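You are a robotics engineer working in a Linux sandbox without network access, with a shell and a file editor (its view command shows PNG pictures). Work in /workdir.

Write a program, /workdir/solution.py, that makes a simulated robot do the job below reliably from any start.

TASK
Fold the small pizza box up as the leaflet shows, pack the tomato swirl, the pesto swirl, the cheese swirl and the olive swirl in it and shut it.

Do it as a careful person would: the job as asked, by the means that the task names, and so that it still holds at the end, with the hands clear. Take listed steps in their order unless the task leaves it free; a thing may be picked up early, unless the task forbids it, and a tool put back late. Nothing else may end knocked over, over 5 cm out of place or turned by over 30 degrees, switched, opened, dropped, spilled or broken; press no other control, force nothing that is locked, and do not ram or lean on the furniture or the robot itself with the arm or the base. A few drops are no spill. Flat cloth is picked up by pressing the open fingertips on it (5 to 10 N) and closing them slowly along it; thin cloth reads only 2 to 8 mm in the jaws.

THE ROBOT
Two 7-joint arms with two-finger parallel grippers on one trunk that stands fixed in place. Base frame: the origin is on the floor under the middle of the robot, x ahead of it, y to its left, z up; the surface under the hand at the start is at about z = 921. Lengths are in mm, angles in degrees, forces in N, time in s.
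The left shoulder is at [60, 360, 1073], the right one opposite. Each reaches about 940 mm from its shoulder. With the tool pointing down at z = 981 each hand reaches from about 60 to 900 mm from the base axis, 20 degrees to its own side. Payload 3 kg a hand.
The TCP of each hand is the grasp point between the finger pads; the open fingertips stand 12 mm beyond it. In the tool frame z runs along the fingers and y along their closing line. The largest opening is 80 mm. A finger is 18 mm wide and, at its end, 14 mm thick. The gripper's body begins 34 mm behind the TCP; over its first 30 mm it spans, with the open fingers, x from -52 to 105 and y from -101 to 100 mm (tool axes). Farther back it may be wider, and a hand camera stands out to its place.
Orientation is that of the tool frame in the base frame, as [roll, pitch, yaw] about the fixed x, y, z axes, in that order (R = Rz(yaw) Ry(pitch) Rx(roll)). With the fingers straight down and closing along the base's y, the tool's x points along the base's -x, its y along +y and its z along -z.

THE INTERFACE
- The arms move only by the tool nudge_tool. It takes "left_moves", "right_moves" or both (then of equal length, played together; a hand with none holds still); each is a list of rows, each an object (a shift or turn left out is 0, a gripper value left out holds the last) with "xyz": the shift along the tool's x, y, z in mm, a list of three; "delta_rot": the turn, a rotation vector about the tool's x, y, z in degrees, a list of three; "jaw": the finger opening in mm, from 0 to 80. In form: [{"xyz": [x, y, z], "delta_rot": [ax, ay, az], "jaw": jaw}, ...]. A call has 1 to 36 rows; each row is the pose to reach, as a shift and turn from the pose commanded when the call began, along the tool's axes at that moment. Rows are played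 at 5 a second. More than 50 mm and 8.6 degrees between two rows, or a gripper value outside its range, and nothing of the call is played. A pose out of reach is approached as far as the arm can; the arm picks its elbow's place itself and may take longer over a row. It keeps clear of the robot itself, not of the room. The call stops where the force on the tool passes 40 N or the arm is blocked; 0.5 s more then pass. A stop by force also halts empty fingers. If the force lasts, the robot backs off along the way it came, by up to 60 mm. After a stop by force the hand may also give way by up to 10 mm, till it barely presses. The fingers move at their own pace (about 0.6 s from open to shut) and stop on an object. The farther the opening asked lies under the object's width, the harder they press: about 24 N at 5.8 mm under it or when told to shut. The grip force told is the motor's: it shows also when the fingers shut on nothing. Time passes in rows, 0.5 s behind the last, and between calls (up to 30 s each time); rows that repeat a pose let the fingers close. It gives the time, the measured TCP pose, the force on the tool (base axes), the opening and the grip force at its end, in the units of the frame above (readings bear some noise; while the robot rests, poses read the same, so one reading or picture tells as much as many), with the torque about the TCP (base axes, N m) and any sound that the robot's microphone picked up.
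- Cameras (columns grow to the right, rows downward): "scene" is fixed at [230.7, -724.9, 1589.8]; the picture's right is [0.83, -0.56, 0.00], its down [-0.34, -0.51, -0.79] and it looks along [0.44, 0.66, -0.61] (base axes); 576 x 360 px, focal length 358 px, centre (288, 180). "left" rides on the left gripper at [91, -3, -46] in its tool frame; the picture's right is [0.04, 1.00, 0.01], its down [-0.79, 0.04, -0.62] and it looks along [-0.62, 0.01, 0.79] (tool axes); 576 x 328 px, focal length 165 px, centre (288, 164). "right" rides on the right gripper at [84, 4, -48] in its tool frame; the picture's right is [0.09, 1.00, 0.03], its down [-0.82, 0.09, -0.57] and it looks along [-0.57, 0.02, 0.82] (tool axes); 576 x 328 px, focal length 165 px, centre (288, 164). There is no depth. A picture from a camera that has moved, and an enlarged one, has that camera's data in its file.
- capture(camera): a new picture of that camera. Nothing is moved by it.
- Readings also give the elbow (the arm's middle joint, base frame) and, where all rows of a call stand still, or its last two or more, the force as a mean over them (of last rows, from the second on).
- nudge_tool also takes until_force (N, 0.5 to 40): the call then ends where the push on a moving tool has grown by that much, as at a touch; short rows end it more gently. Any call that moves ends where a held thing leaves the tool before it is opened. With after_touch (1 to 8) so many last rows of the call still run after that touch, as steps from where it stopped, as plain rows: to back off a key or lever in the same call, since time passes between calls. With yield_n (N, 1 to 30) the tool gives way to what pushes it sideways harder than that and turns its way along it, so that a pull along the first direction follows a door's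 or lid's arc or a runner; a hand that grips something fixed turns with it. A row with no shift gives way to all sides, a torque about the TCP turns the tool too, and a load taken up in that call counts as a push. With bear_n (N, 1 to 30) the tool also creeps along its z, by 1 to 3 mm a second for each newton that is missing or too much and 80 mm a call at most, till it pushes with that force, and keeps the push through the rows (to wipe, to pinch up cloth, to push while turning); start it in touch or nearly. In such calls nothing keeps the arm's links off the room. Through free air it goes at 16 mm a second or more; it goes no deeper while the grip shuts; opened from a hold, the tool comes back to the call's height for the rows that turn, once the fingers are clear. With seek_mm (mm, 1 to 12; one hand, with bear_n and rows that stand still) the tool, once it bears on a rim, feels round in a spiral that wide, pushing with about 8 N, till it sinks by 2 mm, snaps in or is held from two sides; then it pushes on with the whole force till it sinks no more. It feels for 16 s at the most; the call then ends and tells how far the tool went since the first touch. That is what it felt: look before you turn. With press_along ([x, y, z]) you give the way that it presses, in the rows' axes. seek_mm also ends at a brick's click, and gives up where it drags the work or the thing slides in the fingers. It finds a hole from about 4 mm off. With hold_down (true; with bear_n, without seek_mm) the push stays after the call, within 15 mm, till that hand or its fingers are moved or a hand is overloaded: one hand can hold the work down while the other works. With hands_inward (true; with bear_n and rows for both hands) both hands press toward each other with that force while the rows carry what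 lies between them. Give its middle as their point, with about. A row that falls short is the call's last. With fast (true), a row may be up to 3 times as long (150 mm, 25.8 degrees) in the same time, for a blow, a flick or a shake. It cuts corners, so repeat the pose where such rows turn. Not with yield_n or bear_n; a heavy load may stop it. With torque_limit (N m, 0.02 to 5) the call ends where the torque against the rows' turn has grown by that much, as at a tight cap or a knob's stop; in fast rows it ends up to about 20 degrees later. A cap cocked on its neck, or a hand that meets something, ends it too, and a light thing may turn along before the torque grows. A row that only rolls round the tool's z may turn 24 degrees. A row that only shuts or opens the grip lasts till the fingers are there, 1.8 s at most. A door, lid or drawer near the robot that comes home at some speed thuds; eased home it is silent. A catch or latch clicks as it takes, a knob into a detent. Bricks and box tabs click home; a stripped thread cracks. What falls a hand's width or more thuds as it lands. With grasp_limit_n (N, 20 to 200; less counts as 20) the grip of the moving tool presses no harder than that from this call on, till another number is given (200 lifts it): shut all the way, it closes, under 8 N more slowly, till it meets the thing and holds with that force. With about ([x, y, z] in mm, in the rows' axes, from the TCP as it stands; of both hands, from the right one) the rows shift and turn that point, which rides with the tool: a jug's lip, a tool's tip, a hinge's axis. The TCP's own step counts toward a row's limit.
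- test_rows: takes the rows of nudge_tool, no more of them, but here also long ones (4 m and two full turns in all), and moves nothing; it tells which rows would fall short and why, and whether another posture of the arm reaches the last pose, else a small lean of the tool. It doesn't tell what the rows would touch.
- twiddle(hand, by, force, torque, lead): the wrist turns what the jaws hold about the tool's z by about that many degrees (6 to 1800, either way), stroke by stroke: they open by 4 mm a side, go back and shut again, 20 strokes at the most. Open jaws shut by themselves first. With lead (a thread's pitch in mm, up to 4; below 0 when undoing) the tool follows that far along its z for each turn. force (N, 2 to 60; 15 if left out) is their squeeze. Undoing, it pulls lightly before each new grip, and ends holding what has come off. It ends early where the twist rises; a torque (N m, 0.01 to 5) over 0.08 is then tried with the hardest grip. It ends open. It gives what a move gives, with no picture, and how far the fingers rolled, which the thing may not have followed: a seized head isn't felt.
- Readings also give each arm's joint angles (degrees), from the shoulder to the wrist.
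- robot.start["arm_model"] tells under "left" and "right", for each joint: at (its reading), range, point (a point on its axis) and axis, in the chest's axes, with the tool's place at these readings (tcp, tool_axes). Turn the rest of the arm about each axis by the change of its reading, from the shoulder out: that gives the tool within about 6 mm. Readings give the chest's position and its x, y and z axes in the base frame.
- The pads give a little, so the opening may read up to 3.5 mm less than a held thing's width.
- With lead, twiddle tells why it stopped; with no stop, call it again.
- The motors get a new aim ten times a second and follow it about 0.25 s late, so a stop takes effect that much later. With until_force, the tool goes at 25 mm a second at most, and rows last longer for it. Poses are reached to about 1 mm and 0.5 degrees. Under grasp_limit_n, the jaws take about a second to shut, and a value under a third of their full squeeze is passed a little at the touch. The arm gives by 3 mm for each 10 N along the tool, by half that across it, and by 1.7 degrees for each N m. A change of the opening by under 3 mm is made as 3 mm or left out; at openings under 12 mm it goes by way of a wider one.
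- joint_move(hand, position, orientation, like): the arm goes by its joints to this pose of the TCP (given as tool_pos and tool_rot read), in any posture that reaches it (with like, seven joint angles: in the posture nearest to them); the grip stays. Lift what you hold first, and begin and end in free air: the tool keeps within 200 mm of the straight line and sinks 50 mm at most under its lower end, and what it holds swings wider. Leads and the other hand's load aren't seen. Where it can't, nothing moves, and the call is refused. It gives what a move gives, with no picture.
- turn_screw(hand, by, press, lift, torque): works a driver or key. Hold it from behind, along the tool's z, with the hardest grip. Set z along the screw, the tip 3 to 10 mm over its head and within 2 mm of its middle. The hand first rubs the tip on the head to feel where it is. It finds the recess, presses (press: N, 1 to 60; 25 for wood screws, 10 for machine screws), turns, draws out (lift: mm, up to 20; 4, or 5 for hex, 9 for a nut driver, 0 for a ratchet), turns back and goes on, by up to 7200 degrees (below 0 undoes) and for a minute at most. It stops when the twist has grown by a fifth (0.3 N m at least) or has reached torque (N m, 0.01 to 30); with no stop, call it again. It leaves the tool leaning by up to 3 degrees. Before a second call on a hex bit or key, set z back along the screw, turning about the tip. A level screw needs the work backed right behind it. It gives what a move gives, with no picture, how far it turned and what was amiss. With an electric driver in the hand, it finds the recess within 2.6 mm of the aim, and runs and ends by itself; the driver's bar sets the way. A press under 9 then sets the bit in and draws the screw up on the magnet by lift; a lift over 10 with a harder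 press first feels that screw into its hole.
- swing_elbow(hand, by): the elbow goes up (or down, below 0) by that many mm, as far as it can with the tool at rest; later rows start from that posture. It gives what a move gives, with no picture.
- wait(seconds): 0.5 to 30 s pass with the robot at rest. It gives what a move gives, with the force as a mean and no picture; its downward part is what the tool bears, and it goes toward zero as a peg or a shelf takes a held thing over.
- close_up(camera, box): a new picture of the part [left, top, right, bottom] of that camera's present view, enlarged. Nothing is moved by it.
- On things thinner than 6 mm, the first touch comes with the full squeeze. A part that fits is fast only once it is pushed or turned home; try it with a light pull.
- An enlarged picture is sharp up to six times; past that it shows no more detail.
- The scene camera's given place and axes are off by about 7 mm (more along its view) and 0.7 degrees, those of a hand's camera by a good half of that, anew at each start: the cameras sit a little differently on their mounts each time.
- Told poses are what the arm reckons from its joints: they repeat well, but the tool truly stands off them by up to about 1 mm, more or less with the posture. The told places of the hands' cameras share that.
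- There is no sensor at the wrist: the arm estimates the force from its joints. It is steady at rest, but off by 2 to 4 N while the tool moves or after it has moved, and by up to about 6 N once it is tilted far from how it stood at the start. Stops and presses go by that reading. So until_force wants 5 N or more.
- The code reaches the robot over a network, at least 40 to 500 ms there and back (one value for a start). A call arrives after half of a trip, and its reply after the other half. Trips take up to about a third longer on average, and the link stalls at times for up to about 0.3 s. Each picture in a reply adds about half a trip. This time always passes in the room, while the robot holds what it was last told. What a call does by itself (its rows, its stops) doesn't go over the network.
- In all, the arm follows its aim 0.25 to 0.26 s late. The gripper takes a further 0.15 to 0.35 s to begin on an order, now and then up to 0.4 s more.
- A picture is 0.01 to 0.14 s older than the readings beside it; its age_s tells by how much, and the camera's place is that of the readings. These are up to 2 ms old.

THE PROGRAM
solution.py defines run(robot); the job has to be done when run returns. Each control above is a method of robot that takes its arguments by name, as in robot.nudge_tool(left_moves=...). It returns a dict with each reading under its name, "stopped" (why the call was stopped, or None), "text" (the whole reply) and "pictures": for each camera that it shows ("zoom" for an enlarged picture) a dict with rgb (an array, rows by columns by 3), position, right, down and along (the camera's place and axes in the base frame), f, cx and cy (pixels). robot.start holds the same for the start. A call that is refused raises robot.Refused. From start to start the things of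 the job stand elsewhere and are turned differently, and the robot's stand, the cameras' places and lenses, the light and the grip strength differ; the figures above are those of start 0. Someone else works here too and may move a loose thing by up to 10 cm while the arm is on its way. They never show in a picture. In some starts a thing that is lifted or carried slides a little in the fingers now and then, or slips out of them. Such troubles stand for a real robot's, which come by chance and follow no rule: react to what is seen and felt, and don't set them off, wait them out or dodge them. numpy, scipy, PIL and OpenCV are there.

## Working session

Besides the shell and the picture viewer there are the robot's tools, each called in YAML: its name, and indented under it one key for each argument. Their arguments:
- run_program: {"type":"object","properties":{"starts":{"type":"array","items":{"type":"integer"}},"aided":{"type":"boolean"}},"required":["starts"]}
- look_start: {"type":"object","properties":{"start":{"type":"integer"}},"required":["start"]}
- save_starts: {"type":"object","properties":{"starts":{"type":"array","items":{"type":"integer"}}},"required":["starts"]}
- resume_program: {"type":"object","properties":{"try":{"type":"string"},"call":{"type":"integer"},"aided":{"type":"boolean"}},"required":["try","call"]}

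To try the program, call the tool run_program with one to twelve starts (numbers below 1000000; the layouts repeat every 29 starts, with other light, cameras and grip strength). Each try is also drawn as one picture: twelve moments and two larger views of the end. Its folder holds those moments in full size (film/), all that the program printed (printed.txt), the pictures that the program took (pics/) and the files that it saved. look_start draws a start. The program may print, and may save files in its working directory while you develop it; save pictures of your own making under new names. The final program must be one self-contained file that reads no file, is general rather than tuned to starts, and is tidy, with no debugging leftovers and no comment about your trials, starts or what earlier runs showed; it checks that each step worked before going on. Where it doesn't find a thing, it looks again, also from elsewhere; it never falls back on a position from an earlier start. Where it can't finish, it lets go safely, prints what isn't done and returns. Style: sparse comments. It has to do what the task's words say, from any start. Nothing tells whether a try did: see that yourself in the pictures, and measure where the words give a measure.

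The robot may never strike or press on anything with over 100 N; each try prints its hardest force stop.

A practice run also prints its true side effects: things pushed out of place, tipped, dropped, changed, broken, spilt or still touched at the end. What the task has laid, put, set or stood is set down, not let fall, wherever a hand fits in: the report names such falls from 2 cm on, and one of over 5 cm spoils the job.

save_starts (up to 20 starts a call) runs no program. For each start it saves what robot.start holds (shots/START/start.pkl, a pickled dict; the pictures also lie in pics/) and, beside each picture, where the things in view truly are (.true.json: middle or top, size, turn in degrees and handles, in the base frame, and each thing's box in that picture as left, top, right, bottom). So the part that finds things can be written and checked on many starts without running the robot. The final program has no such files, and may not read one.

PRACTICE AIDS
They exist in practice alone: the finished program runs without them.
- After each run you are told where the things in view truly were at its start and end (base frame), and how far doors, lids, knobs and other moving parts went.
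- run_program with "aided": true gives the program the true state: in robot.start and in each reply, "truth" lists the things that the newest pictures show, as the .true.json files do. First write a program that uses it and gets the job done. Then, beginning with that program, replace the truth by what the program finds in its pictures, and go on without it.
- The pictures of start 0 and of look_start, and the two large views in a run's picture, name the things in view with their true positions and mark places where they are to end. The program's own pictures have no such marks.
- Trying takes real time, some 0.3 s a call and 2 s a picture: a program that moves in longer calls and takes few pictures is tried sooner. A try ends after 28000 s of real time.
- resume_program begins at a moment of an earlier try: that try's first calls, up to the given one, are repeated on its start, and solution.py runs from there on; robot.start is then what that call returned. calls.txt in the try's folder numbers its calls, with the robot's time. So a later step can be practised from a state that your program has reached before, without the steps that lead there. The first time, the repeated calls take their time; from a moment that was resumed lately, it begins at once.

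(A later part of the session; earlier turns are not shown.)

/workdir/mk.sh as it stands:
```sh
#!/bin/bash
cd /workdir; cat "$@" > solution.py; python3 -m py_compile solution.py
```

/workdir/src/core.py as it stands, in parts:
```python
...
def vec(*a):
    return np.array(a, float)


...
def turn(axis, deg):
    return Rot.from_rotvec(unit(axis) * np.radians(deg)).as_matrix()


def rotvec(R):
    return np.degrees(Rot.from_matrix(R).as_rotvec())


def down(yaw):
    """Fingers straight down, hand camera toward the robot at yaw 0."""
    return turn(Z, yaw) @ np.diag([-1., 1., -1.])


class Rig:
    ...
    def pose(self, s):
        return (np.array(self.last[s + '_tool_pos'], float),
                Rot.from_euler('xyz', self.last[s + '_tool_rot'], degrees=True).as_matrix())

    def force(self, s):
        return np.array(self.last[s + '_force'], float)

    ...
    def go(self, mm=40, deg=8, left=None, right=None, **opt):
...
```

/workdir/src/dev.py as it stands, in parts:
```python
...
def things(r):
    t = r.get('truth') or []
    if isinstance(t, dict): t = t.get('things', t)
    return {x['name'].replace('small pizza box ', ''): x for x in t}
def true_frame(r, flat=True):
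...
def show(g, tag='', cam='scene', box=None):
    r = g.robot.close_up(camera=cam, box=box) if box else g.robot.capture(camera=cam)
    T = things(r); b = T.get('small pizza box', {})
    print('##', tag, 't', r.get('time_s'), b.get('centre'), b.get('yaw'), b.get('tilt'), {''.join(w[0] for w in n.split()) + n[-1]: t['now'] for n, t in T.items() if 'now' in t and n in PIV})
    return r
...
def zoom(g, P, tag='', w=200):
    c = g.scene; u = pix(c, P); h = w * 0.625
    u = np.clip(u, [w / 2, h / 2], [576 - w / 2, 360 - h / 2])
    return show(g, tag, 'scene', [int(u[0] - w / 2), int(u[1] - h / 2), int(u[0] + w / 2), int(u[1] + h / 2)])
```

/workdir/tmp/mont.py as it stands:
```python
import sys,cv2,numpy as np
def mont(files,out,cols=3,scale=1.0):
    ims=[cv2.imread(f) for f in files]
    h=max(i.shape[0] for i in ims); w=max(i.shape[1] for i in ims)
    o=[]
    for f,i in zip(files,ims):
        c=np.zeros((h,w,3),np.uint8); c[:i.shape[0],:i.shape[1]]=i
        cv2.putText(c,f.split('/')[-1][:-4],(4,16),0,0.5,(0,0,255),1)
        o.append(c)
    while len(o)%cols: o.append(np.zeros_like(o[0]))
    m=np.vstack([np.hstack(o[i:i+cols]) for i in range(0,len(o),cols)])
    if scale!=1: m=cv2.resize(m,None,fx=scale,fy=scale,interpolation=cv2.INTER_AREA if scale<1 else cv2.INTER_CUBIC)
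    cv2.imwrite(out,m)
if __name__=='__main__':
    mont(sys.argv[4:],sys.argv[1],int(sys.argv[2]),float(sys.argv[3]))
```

run_program:
  starts: [7]
  aided: true

```text
start 7: the program crashed; ended at 48 s after 29 calls; force stops 0; side effects: bake box is still touched; bake box right side is still touched; picture: runs/011_start7/film.png
truly, at the start (base frame, mm): small pizza box middle [677.0, -73.0, 928.0], turned 73.0 degrees; tomato swirl middle [681.0, 392.0, 949.0], turned -135.0 degrees; small pizza box inside top [675.0, -72.0, 929.0], turned 73.0 degrees; pesto swirl middle [599.0, 409.0, 949.0], turned 52.0 degrees; cheese swirl middle [607.0, 316.0, 949.0], turned -156.0 degrees; olive swirl middle [675.0, 306.0, 949.0], turned 124.0 degrees; small pizza box back wall middle [565.0, -38.0, 928.0], turned to -0.0 degrees (shut 90.0, open 0.0); small pizza box left back ear middle [532.0, -145.0, 928.0], turned to 0.0 degrees (shut 90.0, open 0.0); small pizza box lid middle [458.0, -5.0, 928.0], turned to 0.0 degrees (shut 90.0, open 0.0); small pizza box left lid wing middle [424.0, -101.0, 928.0], turned to 0.0 degrees (shut 90.0, open 0.0); small pizza box left side middle [643.0, -180.0, 928.0], turned to 0.0 degrees (shut 90.0, open 0.0); small pizza box right back ear middle [598.0, 69.0, 928.0], turned to 0.0 degrees (shut 90.0, open 0.0); small serving board middle [654.0, 341.0, 932.0], turned 2.0 degrees; small pizza box right lid wing middle [485.0, 94.0, 928.0], turned to 0.0 degrees (shut 90.0, open 0.0); small pizza box right side middle [710.0, 35.0, 928.0], turned to 0.0 degrees (shut 90.0, open 0.0); small pizza box lid flap middle [355.0, 27.0, 928.0], turned to 0.0 degrees (shut 90.0, open 0.0)
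truly, at the end (base frame, mm): small pizza box middle [679.0, -75.0, 928.0], turned 72.0 degrees; tomato swirl middle [681.0, 392.0, 949.0], turned -135.0 degrees; small pizza box inside top [677.0, -75.0, 929.0], turned 72.0 degrees; pesto swirl middle [599.0, 409.0, 949.0], turned 52.0 degrees; cheese swirl middle [607.0, 316.0, 949.0], turned -156.0 degrees; olive swirl middle [675.0, 306.0, 949.0], turned 124.0 degrees; small pizza box right side middle [700.0, -8.0, 948.0], turned to 130.1 degrees (shut 90.0, open 0.0); small pizza box left side middle [645.0, -182.0, 928.0], turned to 0.0 degrees (shut 90.0, open 0.0); small pizza box back wall middle [567.0, -40.0, 928.0], turned to 0.0 degrees (shut 90.0, open 0.0); small pizza box front wall middle [791.0, -110.0, 928.0], turned to 0.0 degrees (shut 90.0, open 0.0); small pizza box right front ear middle [812.0, -44.0, 948.0], turned to 0.0 degrees (shut 90.0, open 0.0); small pizza box right back ear middle [589.0, 27.0, 947.0], turned to 0.0 degrees (shut 90.0, open 0.0); small pizza box left back ear middle [534.0, -147.0, 928.0], turned to 0.0 degrees (shut 90.0, open 0.0); small pizza box left front ear middle [757.0, -217.0, 928.0], turned to 0.0 degrees (shut 90.0, open 0.0); small pizza box wall top middle [818.0, -119.0, 928.0], turned to 0.0 degrees (shut 90.0, open 0.0); small pizza box inner wall middle [845.0, -128.0, 928.0], turned to 0.0 degrees (shut 90.0, open 0.0)
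truly, parts that move: small pizza box back wall turns from 90 (shut) to 0 (open) degrees: -0 at the start, -0 to -0 on the way, 0 at the end; small pizza box left back ear turns from 90 (shut) to 0 (open) degrees: 0 at the start, 0 to 0 on the way, 0 at the end; small pizza box lid turns from 90 (shut) to 0 (open) degrees: 0 at the start, 0 to 0 on the way, 0 at the end; small pizza box left lid wing turns from 90 (shut) to 0 (open) degrees: 0 at the start, 0 to 0 on the way, 0 at the end; small pizza box left side turns from 90 (shut) to 0 (open) degrees: 0 at the start, 0 to 0 on the way, 0 at the end; small pizza box right back ear turns from 90 (shut) to 0 (open) degrees: 0 at the start, 0 to 0 on the way, 0 at the end; small pizza box right lid wing turns from 90 (shut) to 0 (open) degrees: 0 at the start, 0 to 0 on the way, 0 at the end; small pizza box right side turns from 90 (shut) to 0 (open) degrees: 0 at the start, 0 to 130.1 on the way, 130.1 at the end
0.0
(5.8, [677.0, -73.0, 928.0])
released (5.8, [678.0, -73.0, 928.0])
a45  [122.8  -1.3  32.6] cmd [118.3   0.   33.3] F [7.1 1.1 0.3] open 80.0
(45.0, [678.0, -73.0, 928.0])
a60  [111.4  -1.4  37.5] cmd [107.5  -0.   37.9] F [6.5 1.  0.3] open 80.0
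(59.5, [678.0, -73.0, 928.0])
rel  [128.   -1.1  11.7] cmd [127.1  -0.   12.4] F [ 1.4 -0.7  0.6] open 80.0
released (28.8, [678.0, -74.0, 928.0])
a90  [89.  -1.1 42.7] cmd [86.5 -0.  43.5] F [ 4.9 -1.  -1.8] open 80.0
(88.2, [678.0, -74.0, 928.0])
rel  [117.   -1.5  30.4] cmd [116.2  -0.   31.2] F [ 0.6 -0.9  0.3] open 80.0
released (51.0, [678.0, -74.0, 928.0])
a110  [74.6 -1.6 41.6] cmd [72.1  0.  41. ] F [ 4.6 -1.8  0.5] open 80.0
(108.4, [678.0, -74.0, 928.0])
rel  [105.2  -1.1  39. ] cmd [104.2  -0.   39.6] F [ 2.5 -1.   0.3] open 80.0
released (66.8, [678.0, -74.0, 928.0])
a130  [66.1 -2.1 38. ] cmd [59.5  0.  33.7] F [12.4  2.2  9.2] open 79.0
(121.7, [678.0, -74.0, 928.0])
rel  [91.1 -0.8 42.4] cmd [90.2  0.  43.3] F [ 1.9  0.1 -0.4] open 80.0
released (85.5, [678.0, -74.0, 928.0])
Traceback (most recent call last):
  File "solution.py", line 152, in run
    g.go(left=[arc(b,42,15) for b in range(prev,a+1,5)]+[arc(a,42,15)]*2,mm=6); st(f'a{a}'); print(ang())
    ~~~~^^^^^^^^^^^^^^^^^^^^^^^^^^^^^^^^^^^^^^^^^^^^^^^^^^^^^^^^^^^^^^^^^^^^^^
  File "solution.py", line 88, in go
    raise RuntimeError('short ' + self.last['text'])
RuntimeError: short time_s: 48.2
left_tool_pos: [688.7, -49.1, 983.4]
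left_tool_rot: [-162.8, 0.7, 162.8]
left_force: [1.2, 22.2, 22.4]
left_mean force: [1.31, 22.34, 22.34]
left_moment: [-1.43, 0.34, -0.24]
left_opening: 77.6
left_gripper_force: 0.1
left_joint angles: [7.2, 43.7, 31.8, 75.9, -5.5, 60.5, 15.8]
left_elbow: [321.2, 282.9, 1252.9]
right_tool_pos: [666.1, -114.4, 944.4]
right_tool_rot: [179.9, 32.0, -107.8]
right_force: [-5.2, -5.7, 23.7]
right_mean force: [-5.42, -5.48, 23.92]
right_still pressing with: 25
right_moment: [0.98, 0.03, -0.07]
right_opening: 0.0
right_gripper_force: 20.1
right_joint angles: [10.1, 21.5, 9.7, 114.7, 44.6, 32.1, -89.6]
right_elbow: [246.1, -313.1, 1337.0]
left joints allow a turn about the tool's z of: [240.0, 0.0]
chest position: [-1.0, 0.5, 1072.9]
chest axes: [[1.0, 0.0, 0.0011], [0.0, 1.0, -0.0006], [-0.0011, 0.0006, 1.0]]
```

```bash
cd /workdir
cat > src/e3.py <<'E'

def run(robot):
    g=Rig(robot); g.scene=robot.start['pictures']['scene']
    def frame(r,flat=True):
        o,B=true_frame(r,flat); return o,B@turn(Z,-90)
    o,B=frame(robot.start); yaw=rotvec(B)[2]
    def P(x,y,z,R): return (o+B@vec(x,y,z)-12*(B@R)[:,2],B@R)
    def loc(pose): return B.T@(pose[0]+12*pose[1][:,2]-o)
    def st(tag,s):
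        print(tag,(g.last['stopped'] or '')[:17],loc(g.pose(s)),'cmd',loc(g.cmd[s]),'F',B.T@g.force(s))
    g.go(right=[P(-70,0,150,down(90))+(80,),P(-70,0,8,down(90))])
    g.go(right=[P(-70,0,-3,down(90))],mm=2,until_force=6); st('touch','right')
    z=loc(g.cmd['right'])[2]
    g.go(right=[P(-70,0,z-4,down(90))]*2); st('press','right')
    o=vec(500,-100,o[2]); B=np.eye(3)
    g.go(right=[P(-70,0,z-4,down(90))],mm=12,deg=4); st('drag','right')
    g.go(right=[P(-70,0,100,down(90))+(0,)])
    o,B=frame(show(g,'dragged')); print(o,rotvec(B))
    def ang(n='right side'):
        T=things(robot.capture(camera='left')); return T[n]['now'],T['small pizza box']['centre']
    RL=turn(X,-1)@down(-90)
    def C(v,z,th=1):
        R=turn(X,-th)@down(-90); p,Q=P(25,v,z,R); return (p+9*Q[:,0],Q)
    def corner(pose): return loc((pose[0]-9*pose[1][:,0],pose[1]))
    def st(tag,s='left'):
        print(tag,(g.last['stopped'] or '')[:17],corner(g.pose(s))[1:],'cmd',corner(g.cmd[s])[1:],'F',B.T@g.force(s))
    g.go(left=[C(148,150)+(0,),C(148,12)],right=[P(-25,-35,100,down(90)),P(-25,-35,6,down(90))])
    g.go(right=[P(-25,-35,6,down(90))]*6,bear_n=25,hold_down=True)
    g.go(left=[C(148,-5)],mm=2,until_force=6); st('touch'); z0=corner(g.cmd['left'])[2]
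    arc=lambda a,r,th=1:C(86.5+r*np.cos(np.radians(a)),z0+r*np.sin(np.radians(a)),th)
    g.go(left=[arc(0,42)]*2,mm=4); st('push')
    for a in (10,20,30,40):
        g.go(left=[arc(a-5,42),arc(a,42),arc(a,42)],mm=3); st(f'a{a}')
    print(ang())
    g.go(left=[arc(40,56),C(148,z0+15)],mm=6); a=ang(); print('released',a)
    if a[0]<3: return
    g.go(left=[C(148,z0+1),C(140,z0+1)],mm=20)
    g.go(left=[C(133,z0+1)]+[arc(a,45) for a in range(5,46,5)],mm=4); st('a45')
    prev=45
    for a,wait in ((90,0),(90,20),(125,0),(140,0),(160,0)):
        th=lambda b:np.clip(b/4,1,20)
        g.go(left=[arc(b,42,th(b)) for b in range(prev,a+1,5)]+[arc(a,42,th(a))]*2,mm=6); st(f'a{a}'); print(ang())
        if wait: print(robot.wait(seconds=wait)['left_force'])
        g.go(left=[arc(b,42,th(b)) for b in range(a,a-66,-13)]); print('released',ang()); prev=a-65
    zoom(g,o,'end')
E
./mk.sh src/core.py src/dev.py src/e3.py
```

```text
(no output)
```

run_program:
  starts: [26]
  aided: true

```text
start 26: the program ran to its end; ended at 32 s after 17 calls; force stops 0; side effects: bake box is still touched; picture: runs/012_start26/film.png
truly, at the start (base frame, mm): small pizza box middle [706.0, -223.0, 919.0], turned 60.0 degrees; tomato swirl middle [759.0, 195.0, 940.0], turned -152.0 degrees; small pizza box inside top [704.0, -223.0, 920.0], turned 60.0 degrees; pesto swirl middle [742.0, 267.0, 940.0], turned -112.0 degrees; cheese swirl middle [852.0, 218.0, 940.0], turned -30.0 degrees; olive swirl middle [851.0, 287.0, 940.0], turned -65.0 degrees; small pizza box left lid wing middle [453.0, -197.0, 919.0], turned to 0.0 degrees (shut 90.0, open 0.0); small pizza box left back ear middle [549.0, -263.0, 919.0], turned to 0.0 degrees (shut 90.0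, open 0.0); small pizza box lid middle [506.0, -110.0, 919.0], turned to 0.0 degrees (shut 90.0, open 0.0); small pizza box back wall middle [604.0, -165.0, 919.0], turned to -0.0 degrees (shut 90.0, open 0.0); small pizza box lid flap middle [413.0, -57.0, 919.0], turned to 0.0 degrees (shut 90.0, open 0.0); small pizza box right lid wing middle [554.0, -20.0, 919.0], turned to 0.0 degrees (shut 90.0, open 0.0); small pizza box left side middle [650.0, -321.0, 919.0], turned to 0.0 degrees (shut 90.0, open 0.0); small serving board middle [785.0, 254.0, 923.0], turned -82.0 degrees; small pizza box right back ear middle [660.0, -68.0, 919.0], turned to 0.0 degrees (shut 90.0, open 0.0); small pizza box right side middle [761.0, -126.0, 919.0], turned to 0.0 degrees (shut 90.0, open 0.0)
truly, at the end (base frame, mm): small pizza box middle [555.0, -143.0, 919.0], turned 70.0 degrees; tomato swirl middle [759.0, 195.0, 940.0], turned -152.0 degrees; small pizza box inside top [553.0, -143.0, 920.0], turned 70.0 degrees; pesto swirl middle [742.0, 267.0, 940.0], turned -112.0 degrees; cheese swirl middle [852.0, 218.0, 940.0], turned -30.0 degrees; olive swirl middle [851.0, 287.0, 940.0], turned -65.0 degrees; small pizza box right side middle [592.0, -37.0, 919.0], turned to 0.8 degrees (shut 90.0, open 0.0); small pizza box left side middle [517.0, -249.0, 919.0], turned to 0.0 degrees (shut 90.0, open 0.0); small pizza box back wall middle [444.0, -104.0, 919.0], turned to 0.0 degrees (shut 90.0, open 0.0); small pizza box right front ear middle [703.0, -77.0, 919.0], turned to 0.0 degrees (shut 90.0, open 0.0); small pizza box left back ear middle [407.0, -209.0, 919.0], turned to 0.0 degrees (shut 90.0, open 0.0); small pizza box front wall middle [665.0, -183.0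, 919.0], turned to 0.0 degrees (shut 90.0, open 0.0); small pizza box right back ear middle [482.0, 2.0, 919.0], turned to 0.0 degrees (shut 90.0, open 0.0); small pizza box left front ear middle [628.0, -288.0, 919.0], turned to 0.0 degrees (shut 90.0, open 0.0); small pizza box wall top middle [692.0, -192.0, 919.0], turned to 0.0 degrees (shut 90.0, open 0.0); small pizza box inner wall middle [719.0, -202.0, 919.0], turned to 0.0 degrees (shut 90.0, open 0.0)
truly, parts that move: small pizza box left lid wing turns from 90 (shut) to 0 (open) degrees: 0 at the start, 0 to 0 on the way, 0 at the end; small pizza box left back ear turns from 90 (shut) to 0 (open) degrees: 0 at the start, 0 to 0 on the way, 0 at the end; small pizza box lid turns from 90 (shut) to 0 (open) degrees: 0 at the start, 0 to 0 on the way, -0 at the end; small pizza box back wall turns from 90 (shut) to 0 (open) degrees: -0 at the start, -0 to -0 on the way, 0 at the end; small pizza box lid flap turns from 90 (shut) to 0 (open) degrees: 0 at the start, 0 to 0 on the way, 0 at the end; small pizza box right lid wing turns from 90 (shut) to 0 (open) degrees: 0 at the start, 0 to 0.1 on the way, 0.1 at the end; small pizza box left side turns from 90 (shut) to 0 (open) degrees: 0 at the start, 0 to 0 on the way, 0 at the end; small pizza box right back ear turns from 90 (shut) to 0 (open) degrees: 0 at the start, 0 to 0 on the way, 0 at the end
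touch stopped in row 4  [-69.8  -0.    3.8] cmd [-69.8  -0.    3.8] F [ 0.6 -0.2  0.4]
press  [-69.4   0.5   3.7] cmd [-70.   -0.   -0.2] F [ 0.7 -0.5  6.5]
drag  [-67.7   0.    3.6] cmd [-70.    0.   -0.2] F [ 5.  -3.   7.2]
## dragged t None [553.0, -143.0, 919.0] 71.0 0 {'bwl': 0.0, 'ld': -0.0, 'lber': 0.0, 'rber': 0.0, 'llwg': 0.0, 'rlwg': 0.1, 'lse': 0.0, 'rse': 0.0, 'lfp': 0.0, 'fwl': -0.0}
[ 553.5 -142.6  917. ] [  0.    0.  -19.2]
touch stopped in row 9  [147.9   1.6] cmd [147.9   1.6] F [1.6 1.2 0. ]
push  [135.5   1.5] cmd [128.5   1.6] F [ 0.9 14.8  0.6]
a10  [128.1   8.3] cmd [127.9   8.9] F [1.1 0.7 0.1]
a20  [125.9  16.1] cmd [126.   15.9] F [0.8 0.5 0.3]
a30  [122.8  22.2] cmd [122.9  22.6] F [0.5 0.6 0.5]
a40  [118.9  28.7] cmd [118.7  28.6] F [0.  1.2 0.4]
(0.8, [554.0, -143.0, 919.0])
released (0.8, [555.0, -143.0, 919.0])
```

```bash
cd /workdir; cat > src/e4.py <<'E'

def run(robot):
    g=Rig(robot); g.scene=robot.start['pictures']['scene']
    def frame(r,flat=True):
        o,B=true_frame(r,flat); return o,B@turn(Z,-90)
    o,B=frame(robot.start)
    def P(x,y,z,R): return (o+B@vec(x,y,z)-12*(B@R)[:,2],B@R)
    def loc(pose): return B.T@(pose[0]+12*pose[1][:,2]-o)
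    g.go(right=[P(-70,0,150,down(90))+(80,)])
    for name,R,jaw,zc,dep,dv,rot in [('vert',down(90),80,0,11,(-50,0),0),('tiltY',turn(X,20)@down(90),80,3.1,11,(-50,0),0),('shutX',turn(Y,-20)@down(90),0,4.6,11,(0,50),0),
                                 ('tilt45',turn(X,-40)@down(90),80,5.8,11,(-40,0),0),('rot',down(90),80,0,11,(0,0),20),('light',down(90),80,0,2,(0,0),20)]:
        g.go(right=[P(-20,0,30,R)+(jaw,),P(-20,0,12,R)])
        g.go(right=[P(-20,0,3.8+zc-dep,R)]*2,mm=5); f=B.T@g.force('right')
        g.go(right=[P(-20+dv[0],dv[1],3.8+zc-dep,turn(Z,rot)@R)],mm=8,deg=3); f2=B.T@g.force('right'); l=loc(g.pose('right'))
        g.go(right=[P(-20+dv[0],dv[1],30,turn(Z,rot)@R)])
        o2,B2=frame(robot.capture(camera='scene'))
        print(name,'F',f,f2,'hand',l-vec(-20,0,0),'blank',B.T@(o2-o),rotvec(B.T@B2)[2]); o,B=o2,B2
    for jaw,R,zc in ((80,down(90),0),):
        g.go(right=[P(-150,-200,30,R)+(jaw,),P(-150,-200,8,R)])
        g.go(right=[P(-150,-200,-10,R)]*2,mm=5); f=B.T@g.force('right')
        g.go(right=[P(-190,-200,-10,R)],mm=8); print('table',f,B.T@g.force('right'),loc(g.pose('right')))
        g.go(right=[P(-190,-200,30,R)])
E
./mk.sh src/core.py src/dev.py src/e4.py
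```

```text
(no output)
```

run_program:
  starts: [26]
  aided: true

```text
start 26: the program ran to its end; ended at 46 s after 35 calls; force stops 2, the hardest at 46 N; side effects: none; picture: runs/013_start26/film.png
truly, at the start (base frame, mm): small pizza box middle [706.0, -223.0, 919.0], turned 60.0 degrees; tomato swirl middle [759.0, 195.0, 940.0], turned -152.0 degrees; small pizza box inside top [704.0, -223.0, 920.0], turned 60.0 degrees; pesto swirl middle [742.0, 267.0, 940.0], turned -112.0 degrees; cheese swirl middle [852.0, 218.0, 940.0], turned -30.0 degrees; olive swirl middle [851.0, 287.0, 940.0], turned -65.0 degrees; small pizza box left lid wing middle [453.0, -197.0, 919.0], turned to 0.0 degrees (shut 90.0, open 0.0); small pizza box left back ear middle [549.0, -263.0, 919.0], turned to 0.0 degrees (shut 90.0, open 0.0); small pizza box lid middle [506.0, -110.0, 919.0], turned to 0.0 degrees (shut 90.0, open 0.0); small pizza box back wall middle [604.0, -165.0, 919.0], turned to -0.0 degrees (shut 90.0, open 0.0); small pizza box lid flap middle [413.0, -57.0, 919.0], turned to 0.0 degrees (shut 90.0, open 0.0); small pizza box right lid wing middle [554.0, -20.0, 919.0], turned to 0.0 degrees (shut 90.0, open 0.0); small pizza box left side middle [650.0, -321.0, 919.0], turned to 0.0 degrees (shut 90.0, open 0.0); small serving board middle [785.0, 254.0, 923.0], turned -82.0 degrees; small pizza box right back ear middle [660.0, -68.0, 919.0], turned to 0.0 degrees (shut 90.0, open 0.0); small pizza box right side middle [761.0, -126.0, 919.0], turned to 0.0 degrees (shut 90.0, open 0.0)
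truly, at the end (base frame, mm): small pizza box middle [669.0, -154.0, 919.0], turned 64.0 degrees; tomato swirl middle [759.0, 195.0, 940.0], turned -152.0 degrees; small pizza box inside top [667.0, -153.0, 921.0], turned 64.0 degrees; pesto swirl middle [742.0, 267.0, 940.0], turned -112.0 degrees; cheese swirl middle [852.0, 218.0, 940.0], turned -30.0 degrees; olive swirl middle [851.0, 287.0, 940.0], turned -65.0 degrees; small pizza box left lid wing middle [415.0, -144.0, 919.0], turned to 0.0 degrees (shut 90.0, open 0.0); small pizza box left back ear middle [515.0, -203.0, 919.0], turned to 0.1 degrees (shut 90.0, open 0.0); small pizza box lid middle [463.0, -53.0, 919.0], turned to 0.0 degrees (shut 90.0, open 0.0); small pizza box left side middle [620.0, -254.0, 919.0], turned to 0.0 degrees (shut 90.0, open 0.0); small pizza box back wall middle [563.0, -102.0, 919.0], turned to -0.0 degrees (shut 90.0, open 0.0); small pizza box lid flap middle [366.0, -6.0, 919.0], turned to 0.0 degrees (shut 90.0, open 0.0); small pizza box right lid wing middle [504.0, 40.0, 919.0], turned to 0.0 degrees (shut 90.0, open 0.0); small pizza box left front ear middle [726.0, -306.0, 919.0], turned to 0.0 degrees (shut 90.0, open 0.0); small pizza box right back ear middle [613.0, -2.0, 919.0], turned to 0.1 degrees (shut 90.0, open 0.0); small serving board middle [785.0, 254.0, 923.0], turned -82.0 degrees
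truly, parts that move: small pizza box left lid wing turns from 90 (shut) to 0 (open) degrees: 0 at the start, 0 to 0 on the way, 0 at the end; small pizza box left back ear turns from 90 (shut) to 0 (open) degrees: 0 at the start, 0 to 0.1 on the way, 0.1 at the end; small pizza box lid turns from 90 (shut) to 0 (open) degrees: 0 at the start, 0 to 0 on the way, 0 at the end; small pizza box back wall turns from 90 (shut) to 0 (open) degrees: -0 at the start, -0 to -0 on the way, -0 at the end; small pizza box lid flap turns from 90 (shut) to 0 (open) degrees: 0 at the start, 0 to 0 on the way, 0 at the end; small pizza box right lid wing turns from 90 (shut) to 0 (open) degrees: 0 at the start, 0 to 0 on the way, 0 at the end; small pizza box left side turns from 90 (shut) to 0 (open) degrees: 0 at the start, 0 to 0 on the way, 0 at the end; small pizza box right back ear turns from 90 (shut) to 0 (open) degrees: 0 at the start, 0 to 0.1 on the way, 0.1 at the end
vert F [-5.  -6.  20.5] [ 9.6  0.1 17.8] hand [-45.3   0.9   3.5] blank [-37.7   0.3   0. ] 0.06676926561410465
tiltY F [-5.5 -3.3 22. ] [ 0.4 -1.1  2.3] hand [0.1 0.  6.6] blank [-0.7 -0.3  0. ] -0.09697969324019673
shutX F [-2.6 -7.  19.8] [ 1.  -8.5 19.8] hand [ 1.6 48.7  6.3] blank [ 0.6 50.2  0. ] 1.7738625061861415
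tilt45 F [-2.3 -6.  20.6] [11.9 -1.1 19.8] hand [-34.8  -0.2   9.1] blank [-31.6  -0.1   0. ] 0.3136572320867382
rot F [-3.8 -6.2 21. ] [-1.7  4.5 18.2] hand [-0.1  3.9  3.6] blank [ 1.3 -3.1  0. ] 1.1384155920318755
light F [-0.7 -1.8  5. ] [0.6 0.1 4.1] hand [0.  0.4 3.5] blank [ 1.2 -3.9  0. ] 0.48882890939040874
table [-3.6 -4.  27.5] [-1.3  0.8  3.4] [-182.  -198.2    0.8]
```

```bash
cd /workdir
cat > src/core.py <<'E'
import numpy as np
import cv2
from scipy.spatial.transform import Rotation as Rot

SIDES = ('left', 'right')
SIGN = {'left': 1, 'right': -1}
OTHER = {'left': 'right', 'right': 'left'}
X, Y, Z = np.eye(3)


class Failed(Exception):
    pass


def vec(*a):
    return np.array(a, float)


def unit(v):
    return np.asarray(v, float) / np.linalg.norm(v)


def norm(v):
    return float(np.linalg.norm(v))


def wrap(deg):
    return (deg + 180) % 360 - 180


def cos(deg):
    return np.cos(np.radians(deg))


def sin(deg):
    return np.sin(np.radians(deg))


def heading(v):
    return float(np.degrees(np.arctan2(v[1], v[0])))


def turn(axis, deg):
    return Rot.from_rotvec(unit(axis) * np.radians(deg)).as_matrix()


def rotvec(R):
    return np.degrees(Rot.from_matrix(R).as_rotvec())


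def down(yaw, toward=X, lean=0):
    """Fingers down, the camera toward the robot at yaw 0; the wrist leans toward a direction."""
    return turn(np.cross(Z, toward), lean) @ turn(Z, yaw) @ np.diag([-1., 1., -1.])


class Frame:
    """A place on the table. The box's frame has x toward its front wall."""

    def __init__(self, origin, yaw):
        self.o, self.yaw, self.R = np.array(origin, float), float(yaw), turn(Z, yaw)

    def world(self, p):
        return self.o + np.asarray(p, float) @ self.R.T

    def local(self, p):
        return (np.asarray(p, float) - self.o) @ self.R

    def pose(self, p, R, jaw=None, spot=(0, 0, 12)):
        """The tool pose that puts a spot of the hand at p."""
        Q = self.R @ R
        return self.world(p) - Q @ vec(*spot), Q, jaw


class Rig:
    def __init__(self, robot):
        self.robot = robot
        self.last = robot.start
        self.cmd = {s: self.pose(s) for s in SIDES}
        self.shoulder = {s: vec(*robot.start['chest position']) + robot.start['arm_model'][s]['point'][0]
                         for s in SIDES} if 'arm_model' in robot.start else {s: vec(60, 360 * SIGN[s], 1073) for s in SIDES}

    def pose(self, s):
        return (vec(*self.last[s + '_tool_pos']),
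                Rot.from_euler('xyz', self.last[s + '_tool_rot'], degrees=True).as_matrix())

    def spot(self, s, spot=(0, 0, 12)):
        p, R = self.pose(s)
        return p + R @ vec(*spot)

    def force(self, s):
        return vec(*self.last[s + '_force'])

    def dense(self, s, way, mm, deg):
        p, R = self.cmd[s]
        out = []
        for q, Q, *jaw in way:
            rv = rotvec(R.T @ Q)
            n = int(np.ceil(max(1, norm(q - p) / mm - 1e-6, norm(rv) / deg - 1e-6)))
            for i in range(1, n + 1):
                out.append((p + (q - p) * i / n, R @ Rot.from_rotvec(rv * i / n, degrees=True).as_matrix(),
                            jaw[0] if jaw else None))
            p, R = q, Q
        return out

    def go(self, ways, mm=45, deg=8, **options):
        """Plays waypoints (position, rotation, jaw) for one or both hands. False if a force ended it."""
        ways = {s: self.dense(s, w, mm, deg) for s, w in ways.items()}
        n = max(len(w) for w in ways.values())
        for w in ways.values():
            w += [w[-1]] * (n - len(w))
        i = 0
        while i < n:
            m = min(36, n - i)
            for s, w in ways.items():
                m = next((k for k in range(m) if norm(rotvec(self.cmd[s][1].T @ w[i + k][1])) > 160), m)
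            moves = {}
            for s, w in ways.items():
                p, R = self.cmd[s]
                moves[s + '_moves'] = [
                    dict(xyz=(R.T @ (q - p)).tolist(), delta_rot=rotvec(R.T @ Q).tolist(),
                         **({} if jaw is None else {'jaw': float(jaw)})) for q, Q, jaw in w[i:i + m]]
            self.last = self.robot.nudge_tool(**moves, **options)
            i += m
            if self.last['stopped']:
                self.cmd = {s: self.pose(s) for s in SIDES}
                return False
            for s, w in ways.items():
                self.cmd[s] = w[i - 1][:2]
                if 'bear_n' in options:
                    self.cmd[s] = self.pose(s)
                elif norm(self.pose(s)[0] - self.cmd[s][0]) > 16:
                    self.cmd[s] = self.pose(s)
                    raise Failed('the %s hand fell short of its pose' % s + self.last['text'])
        return True

    def settle(self, *sides):
        """In free air the commanded pose is the measured one."""
        for s in sides:
            p, R = self.pose(s)
            if norm(p - self.cmd[s][0]) > 1.6:
                self.cmd[s] = (p, R)

    def wound(self, s, p, R):
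        """Yaw (in the wrist's range) and lean of a pose."""
        axis = np.cross(Z, -R[:, 2])
        lean = np.zeros(3) if norm(axis) < 1e-9 else unit(axis) * np.degrees(np.arccos(np.clip(-R[2, 2], -1, 1)))
        yaw = heading((Rot.from_rotvec(-lean, degrees=True).as_matrix() @ R)[:, 1]) - 90
        middle = heading(p - self.shoulder[s]) - 45 * SIGN[s]
        return middle + wrap(yaw - middle), lean

    def sweep(self, s, a, b, n):
        (ya, la), (yb, lb) = self.wound(s, *a[:2]), self.wound(s, *b[:2])
        return [(a[0] + (b[0] - a[0]) * t,
                 Rot.from_rotvec(la + (lb - la) * t, degrees=True).as_matrix() @ down(ya + (yb - ya) * t),
                 b[2] if len(b) > 2 else None) for t in np.arange(1, n + 1) / n]

    def steps(self, s, a, b):
        (ya, la), (yb, lb) = self.wound(s, *a[:2]), self.wound(s, *b[:2])
        return int(np.ceil(max(1, norm(b[0] - a[0]) / 45, np.hypot(yb - ya, norm(lb - la)) / 7.5)))

    def fly(self, *legs):
        """Free-air legs, each {side: pose}; the hands keep in step."""
        sides = [s for s in SIDES if any(s in leg for leg in legs)]
        at = {s: self.cmd[s] for s in sides}
        ways = {s: [] for s in sides}
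        for leg in legs:
            to = {s: leg.get(s, at[s]) for s in sides}
            n = max(self.steps(s, at[s], to[s]) for s in sides)
            for s in sides:
                ways[s] += self.sweep(s, at[s], to[s], n)
            at = to
        if not self.go(ways, mm=50, deg=8.5):
            raise Failed('a hand met something on its way' + self.last['text'])
        self.settle(*sides)
E
cat > src/fold.py <<'E'


CARD = 3.2
HIGH = 110


class Folder:
    def __init__(self, robot):
        self.robot = robot
        self.rig = Rig(robot)

    def lifted(self, s, z=HIGH):
        p, R = self.rig.cmd[s]
        return p + Z * max(0, self.box.o[2] + z + 12 - p[2]), R

    def travel(self, goals, height=HIGH):
        """Up, apart if the hands are near each other, over and down."""
        g = self.rig
        up = {s: self.lifted(s, height) for s in goals}
        over = {s: (vec(p[0], p[1], max(p[2], self.box.o[2] + height + 12)), R, jaw) for s, (p, R, jaw) in goals.items()}
        legs = [up]
        if len(goals) == 2:
            mid = {s: g.sweep(s, up[s], over[s], 2)[0] for s in SIDES}
            gap = mid['left'][0] - mid['right'][0]
            if norm(gap[:2]) < 300:
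                spread = (np.sqrt(300 ** 2 - gap[0] ** 2) - gap[1]) / 2
                legs.append({s: (mid[s][0] + Y * SIGN[s] * spread, *mid[s][1:]) for s in SIDES})
        g.fly(*legs, over, goals)

    def hold(self, s, force=25):
        g = self.rig
        p, R = g.cmd[s]
        g.go({s: [(p, R)] * 6}, bear_n=force, hold_down=True, press_along=(R.T @ -Z).tolist())

    def touch(self, s, depth):
        g = self.rig
        p, R = g.cmd[s]
        return not g.go({s: [(p - Z * depth, R)]}, mm=2, until_force=6)

    def let_go(self, *sides, z=HIGH):
        g = self.rig
        for s in sides:
            g.cmd[s] = g.pose(s)
        g.fly({s: self.lifted(s, z) for s in sides})

    def shift(self, goal):
        g, b = self.rig, self.box
        R = down(-b.yaw + 60, turn(Z, -b.yaw) @ -Y, 20)
        at = vec(-70, 0, 8)
        self.travel({'right': b.pose(at + 8 * Z, R, 0)})
        self.touch('right', 18)
        p, Q = g.cmd['right']
        g.go({'right': [(p - 4 * Z, Q), (p - 4 * Z + np.append(goal[:2] - b.world(at)[:2], 0), Q)]}, mm=20)
        self.let_go('right')

    def swing(self, goal):
        g, b = self.rig, self.box
        angle = wrap(goal.yaw - b.yaw)
        lid = 'left' if angle > 0 else 'right'
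        at = {lid: vec(-205, 0, 8), OTHER[lid]: vec(55, 0, 8)}
        R = {s: down(-90 * SIGN[s] - 45 * SIGN[s] * 0, Y * SIGN[s], 0) for s in SIDES}
        R = {s: down(0, Y * SIGN[s], 15) for s in SIDES}
        self.travel({s: (b.world(at[s] + 4 * Z) - 12 * R[s][:, 2], R[s], 0) for s in SIDES})
        g.go({s: [g.cmd[s]] * 6 for s in SIDES}, bear_n=8)
        z = {s: g.spot(s)[2] - 4 for s in SIDES}
        self.note('pressed')
        mid = vec(-75, 0, 0)
        n = int(max(abs(angle) / 6, norm(goal.world(mid) - b.world(mid)) / 15)) + 1
        ways = {s: [] for s in SIDES}
        for t in np.arange(1, n + 1) / n:
            f = Frame(b.world(mid) * (1 - t) + goal.world(mid) * t, b.yaw + angle * t)
            for s in SIDES:
                p = f.world(at[s] - mid)
                ways[s].append((vec(p[0], p[1], g.spot(s)[2]) - 12 * R[s][:, 2], R[s]))
        g.go(ways)
        self.note('swung')
        self.let_go(*SIDES)

    def crease(self, s, hinge, out, length, yaw, angle, holder):
        """Lifts a flat flap by its edge and folds it over to an angle."""
        g, b = self.rig, self.box
        wide, lean = 60, 3.5
        side = np.sign(down(yaw)[:, 1] @ out)

        def corner(r, z, lean=lean, jaw=wide):
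            return b.pose(hinge + out * r + Z * z, down(yaw, out, lean), jaw, (0, side * jaw / 2, 12))

        def where(jaw=wide):
            p = b.local(g.spot(s, (0, side * jaw / 2, 12))) - hinge
            return p @ out, p[2]

        self.travel({s: corner(length + 10, 10), OTHER[s]: holder})
        self.hold(OTHER[s])
        self.touch(s, 16)
        z0 = where()[1]

        def arc(a, r, lean=lean, jaw=wide):
            return corner(r * cos(a), z0 + r * sin(a), lean, jaw)

        g.go({s: [arc(0, length - 8)] * 2}, mm=5)
        self.note('push', where())
        g.go({s: [arc(a, length - 8) for a in range(5, 41, 5)] + [arc(40, length + 8), corner(length + 10, 12), corner(length + 8, z0 + .5)]}, mm=12)
        self.note('first', look=True)
        g.go({s: [arc(0, length - 6)] + [arc(a, length - 6) for a in range(5, 51, 5)]}, mm=5)
        self.note('second', where())
        r = length - 8
        way = [arc(a, r, np.interp(a, [50, 130], [lean, 26]), np.interp(a, [55, 90], [wide, 24])) for a in np.linspace(55, angle, 12)]
        g.go({s: way + way[-1:] * 2})
        self.note('over', where(24), look=True)
        g.go({s: way[::-2][:5] + [corner(25, length + 15, 10, 24)]})
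        self.note('released', look=True)
E
cat > src/aid.py <<'E'


def _locate(self, tag=''):
    r = show(self.rig, tag)
    o, B = true_frame(r, self.flat)
    self.box = Frame(o, wrap(rotvec(B)[2] - 90))
    self.box.o[2] += 0.4
    print('   box', self.box.o, round(self.box.yaw, 1))
def _note(self, tag, *a, look=False):
    g = self.rig
    print(' ', tag, (g.last['stopped'] or '')[:40], *[np.array(x) for x in a], *[f"| {s[0]} {self.box.local(g.spot(s))} F {g.force(s) @ self.box.R}" for s in SIDES])
    if look: show(g, tag)
Folder.locate = _locate; Folder.note = _note; Folder.flat = True
E
cat > src/e5.py <<'E'

def run(robot):
    f=Folder(robot); g=f.rig; g.scene=robot.start['pictures']['scene']
    f.locate()
    f.shift(vec(450,-100,0)); f.locate('shifted')
    f.swing(Frame((500,-100,f.box.o[2]),0)); f.locate('swung')
    f.flat=False
    for s in SIDES:
        k=SIGN[s]
        f.crease(s,vec(45,86.5*k,0),Y*k,51,0,138,f.box.pose((-40,-45*k,8),down(90*k,-Y*k,8),0))
        f.let_go(*SIDES); f.locate('side')
E
./mk.sh src/core.py src/fold.py src/dev.py src/aid.py src/e5.py
```

```text
(no output)
```

run_program:
  starts: [26]
  aided: true

```text
start 26: the program ran to its end; ended at 67 s after 37 calls; force stops 0; side effects: none; picture: runs/014_start26/film.png
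truly, at the start (base frame, mm): small pizza box middle [706.0, -223.0, 919.0], turned 60.0 degrees; tomato swirl middle [759.0, 195.0, 940.0], turned -152.0 degrees; small pizza box inside top [704.0, -223.0, 920.0], turned 60.0 degrees; pesto swirl middle [742.0, 267.0, 940.0], turned -112.0 degrees; cheese swirl middle [852.0, 218.0, 940.0], turned -30.0 degrees; olive swirl middle [851.0, 287.0, 940.0], turned -65.0 degrees; small pizza box left lid wing middle [453.0, -197.0, 919.0], turned to 0.0 degrees (shut 90.0, open 0.0); small pizza box left back ear middle [549.0, -263.0, 919.0], turned to 0.0 degrees (shut 90.0, open 0.0); small pizza box lid middle [506.0, -110.0, 919.0], turned to 0.0 degrees (shut 90.0, open 0.0); small pizza box back wall middle [604.0, -165.0, 919.0], turned to -0.0 degrees (shut 90.0, open 0.0); small pizza box lid flap middle [413.0, -57.0, 919.0], turned to 0.0 degrees (shut 90.0, open 0.0); small pizza box right lid wing middle [554.0, -20.0, 919.0], turned to 0.0 degrees (shut 90.0, open 0.0); small pizza box left side middle [650.0, -321.0, 919.0], turned to 0.0 degrees (shut 90.0, open 0.0); small serving board middle [785.0, 254.0, 923.0], turned -82.0 degrees; small pizza box right back ear middle [660.0, -68.0, 919.0], turned to 0.0 degrees (shut 90.0, open 0.0); small pizza box right side middle [761.0, -126.0, 919.0], turned to 0.0 degrees (shut 90.0, open 0.0)
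truly, at the end (base frame, mm): small pizza box middle [507.0, -115.0, 919.0], turned 82.0 degrees; tomato swirl middle [759.0, 195.0, 940.0], turned -152.0 degrees; small pizza box inside top [505.0, -115.0, 921.0], turned 82.0 degrees; pesto swirl middle [742.0, 267.0, 940.0], turned -112.0 degrees; cheese swirl middle [852.0, 218.0, 940.0], turned -30.0 degrees; olive swirl middle [851.0, 287.0, 940.0], turned -65.0 degrees; small pizza box left side middle [491.0, -226.0, 919.0], turned to 0.1 degrees (shut 90.0, open 0.0); small pizza box right side middle [523.0, -4.0, 919.0], turned to 0.3 degrees (shut 90.0, open 0.0); small pizza box back wall middle [391.0, -98.0, 919.0], turned to 0.4 degrees (shut 90.0, open 0.0); small pizza box left front ear middle [607.0, -243.0, 919.0], turned to 0.1 degrees (shut 90.0, open 0.0); small pizza box right back ear middle [407.0, 12.0, 919.0], turned to 0.0 degrees (shut 90.0, open 0.0); small pizza box front wall middle [623.0, -132.0, 919.0], turned to 0.0 degrees (shut 90.0, open 0.0); small pizza box wall top middle [652.0, -136.0, 919.0], turned to -0.0 degrees (shut 90.0, open 0.0); small pizza box left back ear middle [375.0, -209.0, 919.0], turned to 0.1 degrees (shut 90.0, open 0.0); small pizza box right front ear middle [639.0, -21.0, 919.0], turned to 0.1 degrees (shut 90.0, open 0.0); small pizza box inner wall middle [680.0, -140.0, 919.0], turned to -0.0 degrees (shut 90.0, open 0.0)
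truly, parts that move: small pizza box left lid wing turns from 90 (shut) to 0 (open) degrees: 0 at the start, 0 to 0 on the way, 0 at the end; small pizza box left back ear turns from 90 (shut) to 0 (open) degrees: 0 at the start, 0 to 0.1 on the way, 0.1 at the end; small pizza box lid turns from 90 (shut) to 0 (open) degrees: 0 at the start, -2.3 to 0 on the way, -2 at the end; small pizza box back wall turns from 90 (shut) to 0 (open) degrees: -0 at the start, -0 to 0.9 on the way, 0.4 at the end; small pizza box lid flap turns from 90 (shut) to 0 (open) degrees: 0 at the start, 0 to 0 on the way, 0 at the end; small pizza box right lid wing turns from 90 (shut) to 0 (open) degrees: 0 at the start, 0 to 0.1 on the way, 0.1 at the end; small pizza box left side turns from 90 (shut) to 0 (open) degrees: 0 at the start, 0 to 0.5 on the way, 0.1 at the end; small pizza box right back ear turns from 90 (shut) to 0 (open) degrees: 0 at the start, 0 to 0.1 on the way, 0 at the end
503.8 -115.1  917.4] -8.6
  push  [48.   1.8] | l [ 46.6 104.6   3.4] F [ 2.1 11.4  1.9] | r [-39.6 -44.1   4.1] F [-5.6 -4.3 24.6]
  first  | l [ 45.2 115.7   4. ] F [1.  1.2 0.8] | r [-39.4 -44.5   4.3] F [-4.8 -4.3 24.6]
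## first t None [505.0, -116.0, 919.0] 81.0 0 {'rse': 0.0, 'rfer': 0.1, 'lse': 0.2, 'bwl': 0.6, 'lber': 0.1, 'fwl': 0.0, 'wtp': -0.0, 'rber': 0.0, 'lfer': 0.1, 'iwl': 0.0}
  second  [29. 36.] | l [45.4 85.5 37.8] F [ 1.2  2.3 -0.2] | r [-39.2 -44.3   4.3] F [-4.  -4.  24.1]
  over  [-32.3  30.5] | l [45.2 43.4 35.7] F [2.4 1.  0.1] | r [-39.1 -44.2   4.3] F [-3.6 -3.8 23.9]
## over t None [506.0, -116.0, 919.0] 81.0 0 {'lse': 0.2, 'rse': 0.3, 'bwl': 0.6, 'fwl': 0.0, 'lber': 0.1, 'rfer': 0.1, 'wtp': -0.0, 'iwl': 0.0, 'lfer': 0.1, 'rber': 0.0}
  released  | l [ 45.2 100.   67.7] F [2.  1.  0.8] | r [-39.1 -44.1   4.3] F [-4.8 -2.8 26.5]
## released t None [506.0, -116.0, 919.0] 81.0 0 {'lse': 0.2, 'rse': 0.3, 'bwl': 0.6, 'lber': 0.1, 'rfer': 0.1, 'fwl': 0.0, 'wtp': -0.0, 'lfer': 0.1, 'rber': 0.0, 'iwl': 0.0}
## side t None [505.0, -116.0, 919.0] 81.0 0 {'rse': 0.3, 'lse': 0.2, 'rfer': 0.1, 'bwl': 0.6, 'lber': 0.1, 'fwl': 0.0, 'wtp': -0.0, 'rber': 0.0, 'lfer': 0.1, 'iwl': 0.0}
   box [ 505.2 -116.4  917.4] -9.2
  push  [47.4  1.9] | l [-38.5  45.6   4.6] F [-4.3  6.7 25.7] | r [  47.4 -103.9    3.5] F [  1.5 -12.9   0.7]
  first  | l [-38.3  45.6   4.7] F [-3.   5.9 25.1] | r [  45.3 -115.5    3.2] F [-1.  -0.6  0.3]
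## first t None [507.0, -115.0, 919.0] 82.0 0 {'lse': 0.1, 'lfer': 0.1, 'rse': 0.3, 'bwl': 0.4, 'rber': 0.0, 'fwl': 0.0, 'wtp': -0.0, 'lber': 0.1, 'rfer': 0.1, 'iwl': -0.0}
  second  [29.3 35.7] | l [-38.1  45.6   4.7] F [-2.7  5.5 25.3] | r [ 45.2 -85.9  37.5] F [ 1.  -1.3 -1.3]
  over  [-31.8  30. ] | l [-38.   45.4   4.7] F [-2.3  4.9 25.3] | r [ 46.  -43.9  35.2] F [ 0.2 -0.2  1. ]
## over t None [508.0, -115.0, 919.0] 82.0 0 {'rse': 0.3, 'lse': 0.1, 'bwl': 0.4, 'fwl': 0.0, 'rber': 0.0, 'lfer': 0.1, 'wtp': -0.0, 'iwl': -0.0, 'rfer': 0.1, 'lber': 0.1}
  released  | l [-37.9  45.1   4.6] F [-2.1  4.3 25. ] | r [ 45.6 -99.7  67.8] F [ 0.   1.8 -0.3]
## released t None [508.0, -115.0, 919.0] 82.0 0 {'rse': 0.3, 'lse': 0.1, 'bwl': 0.4, 'rber': 0.0, 'lfer': 0.1, 'fwl': 0.0, 'wtp': -0.0, 'rfer': 0.1, 'lber': 0.1, 'iwl': -0.0}
## side t None [507.0, -115.0, 919.0] 82.0 0 {'lse': 0.1, 'rse': 0.3, 'bwl': 0.4, 'lfer': 0.1, 'rber': 0.0, 'fwl': 0.0, 'wtp': -0.0, 'lber': 0.1, 'rfer': 0.1, 'iwl': -0.0}
   box [ 507.  -115.2  917.4] -8.1
```

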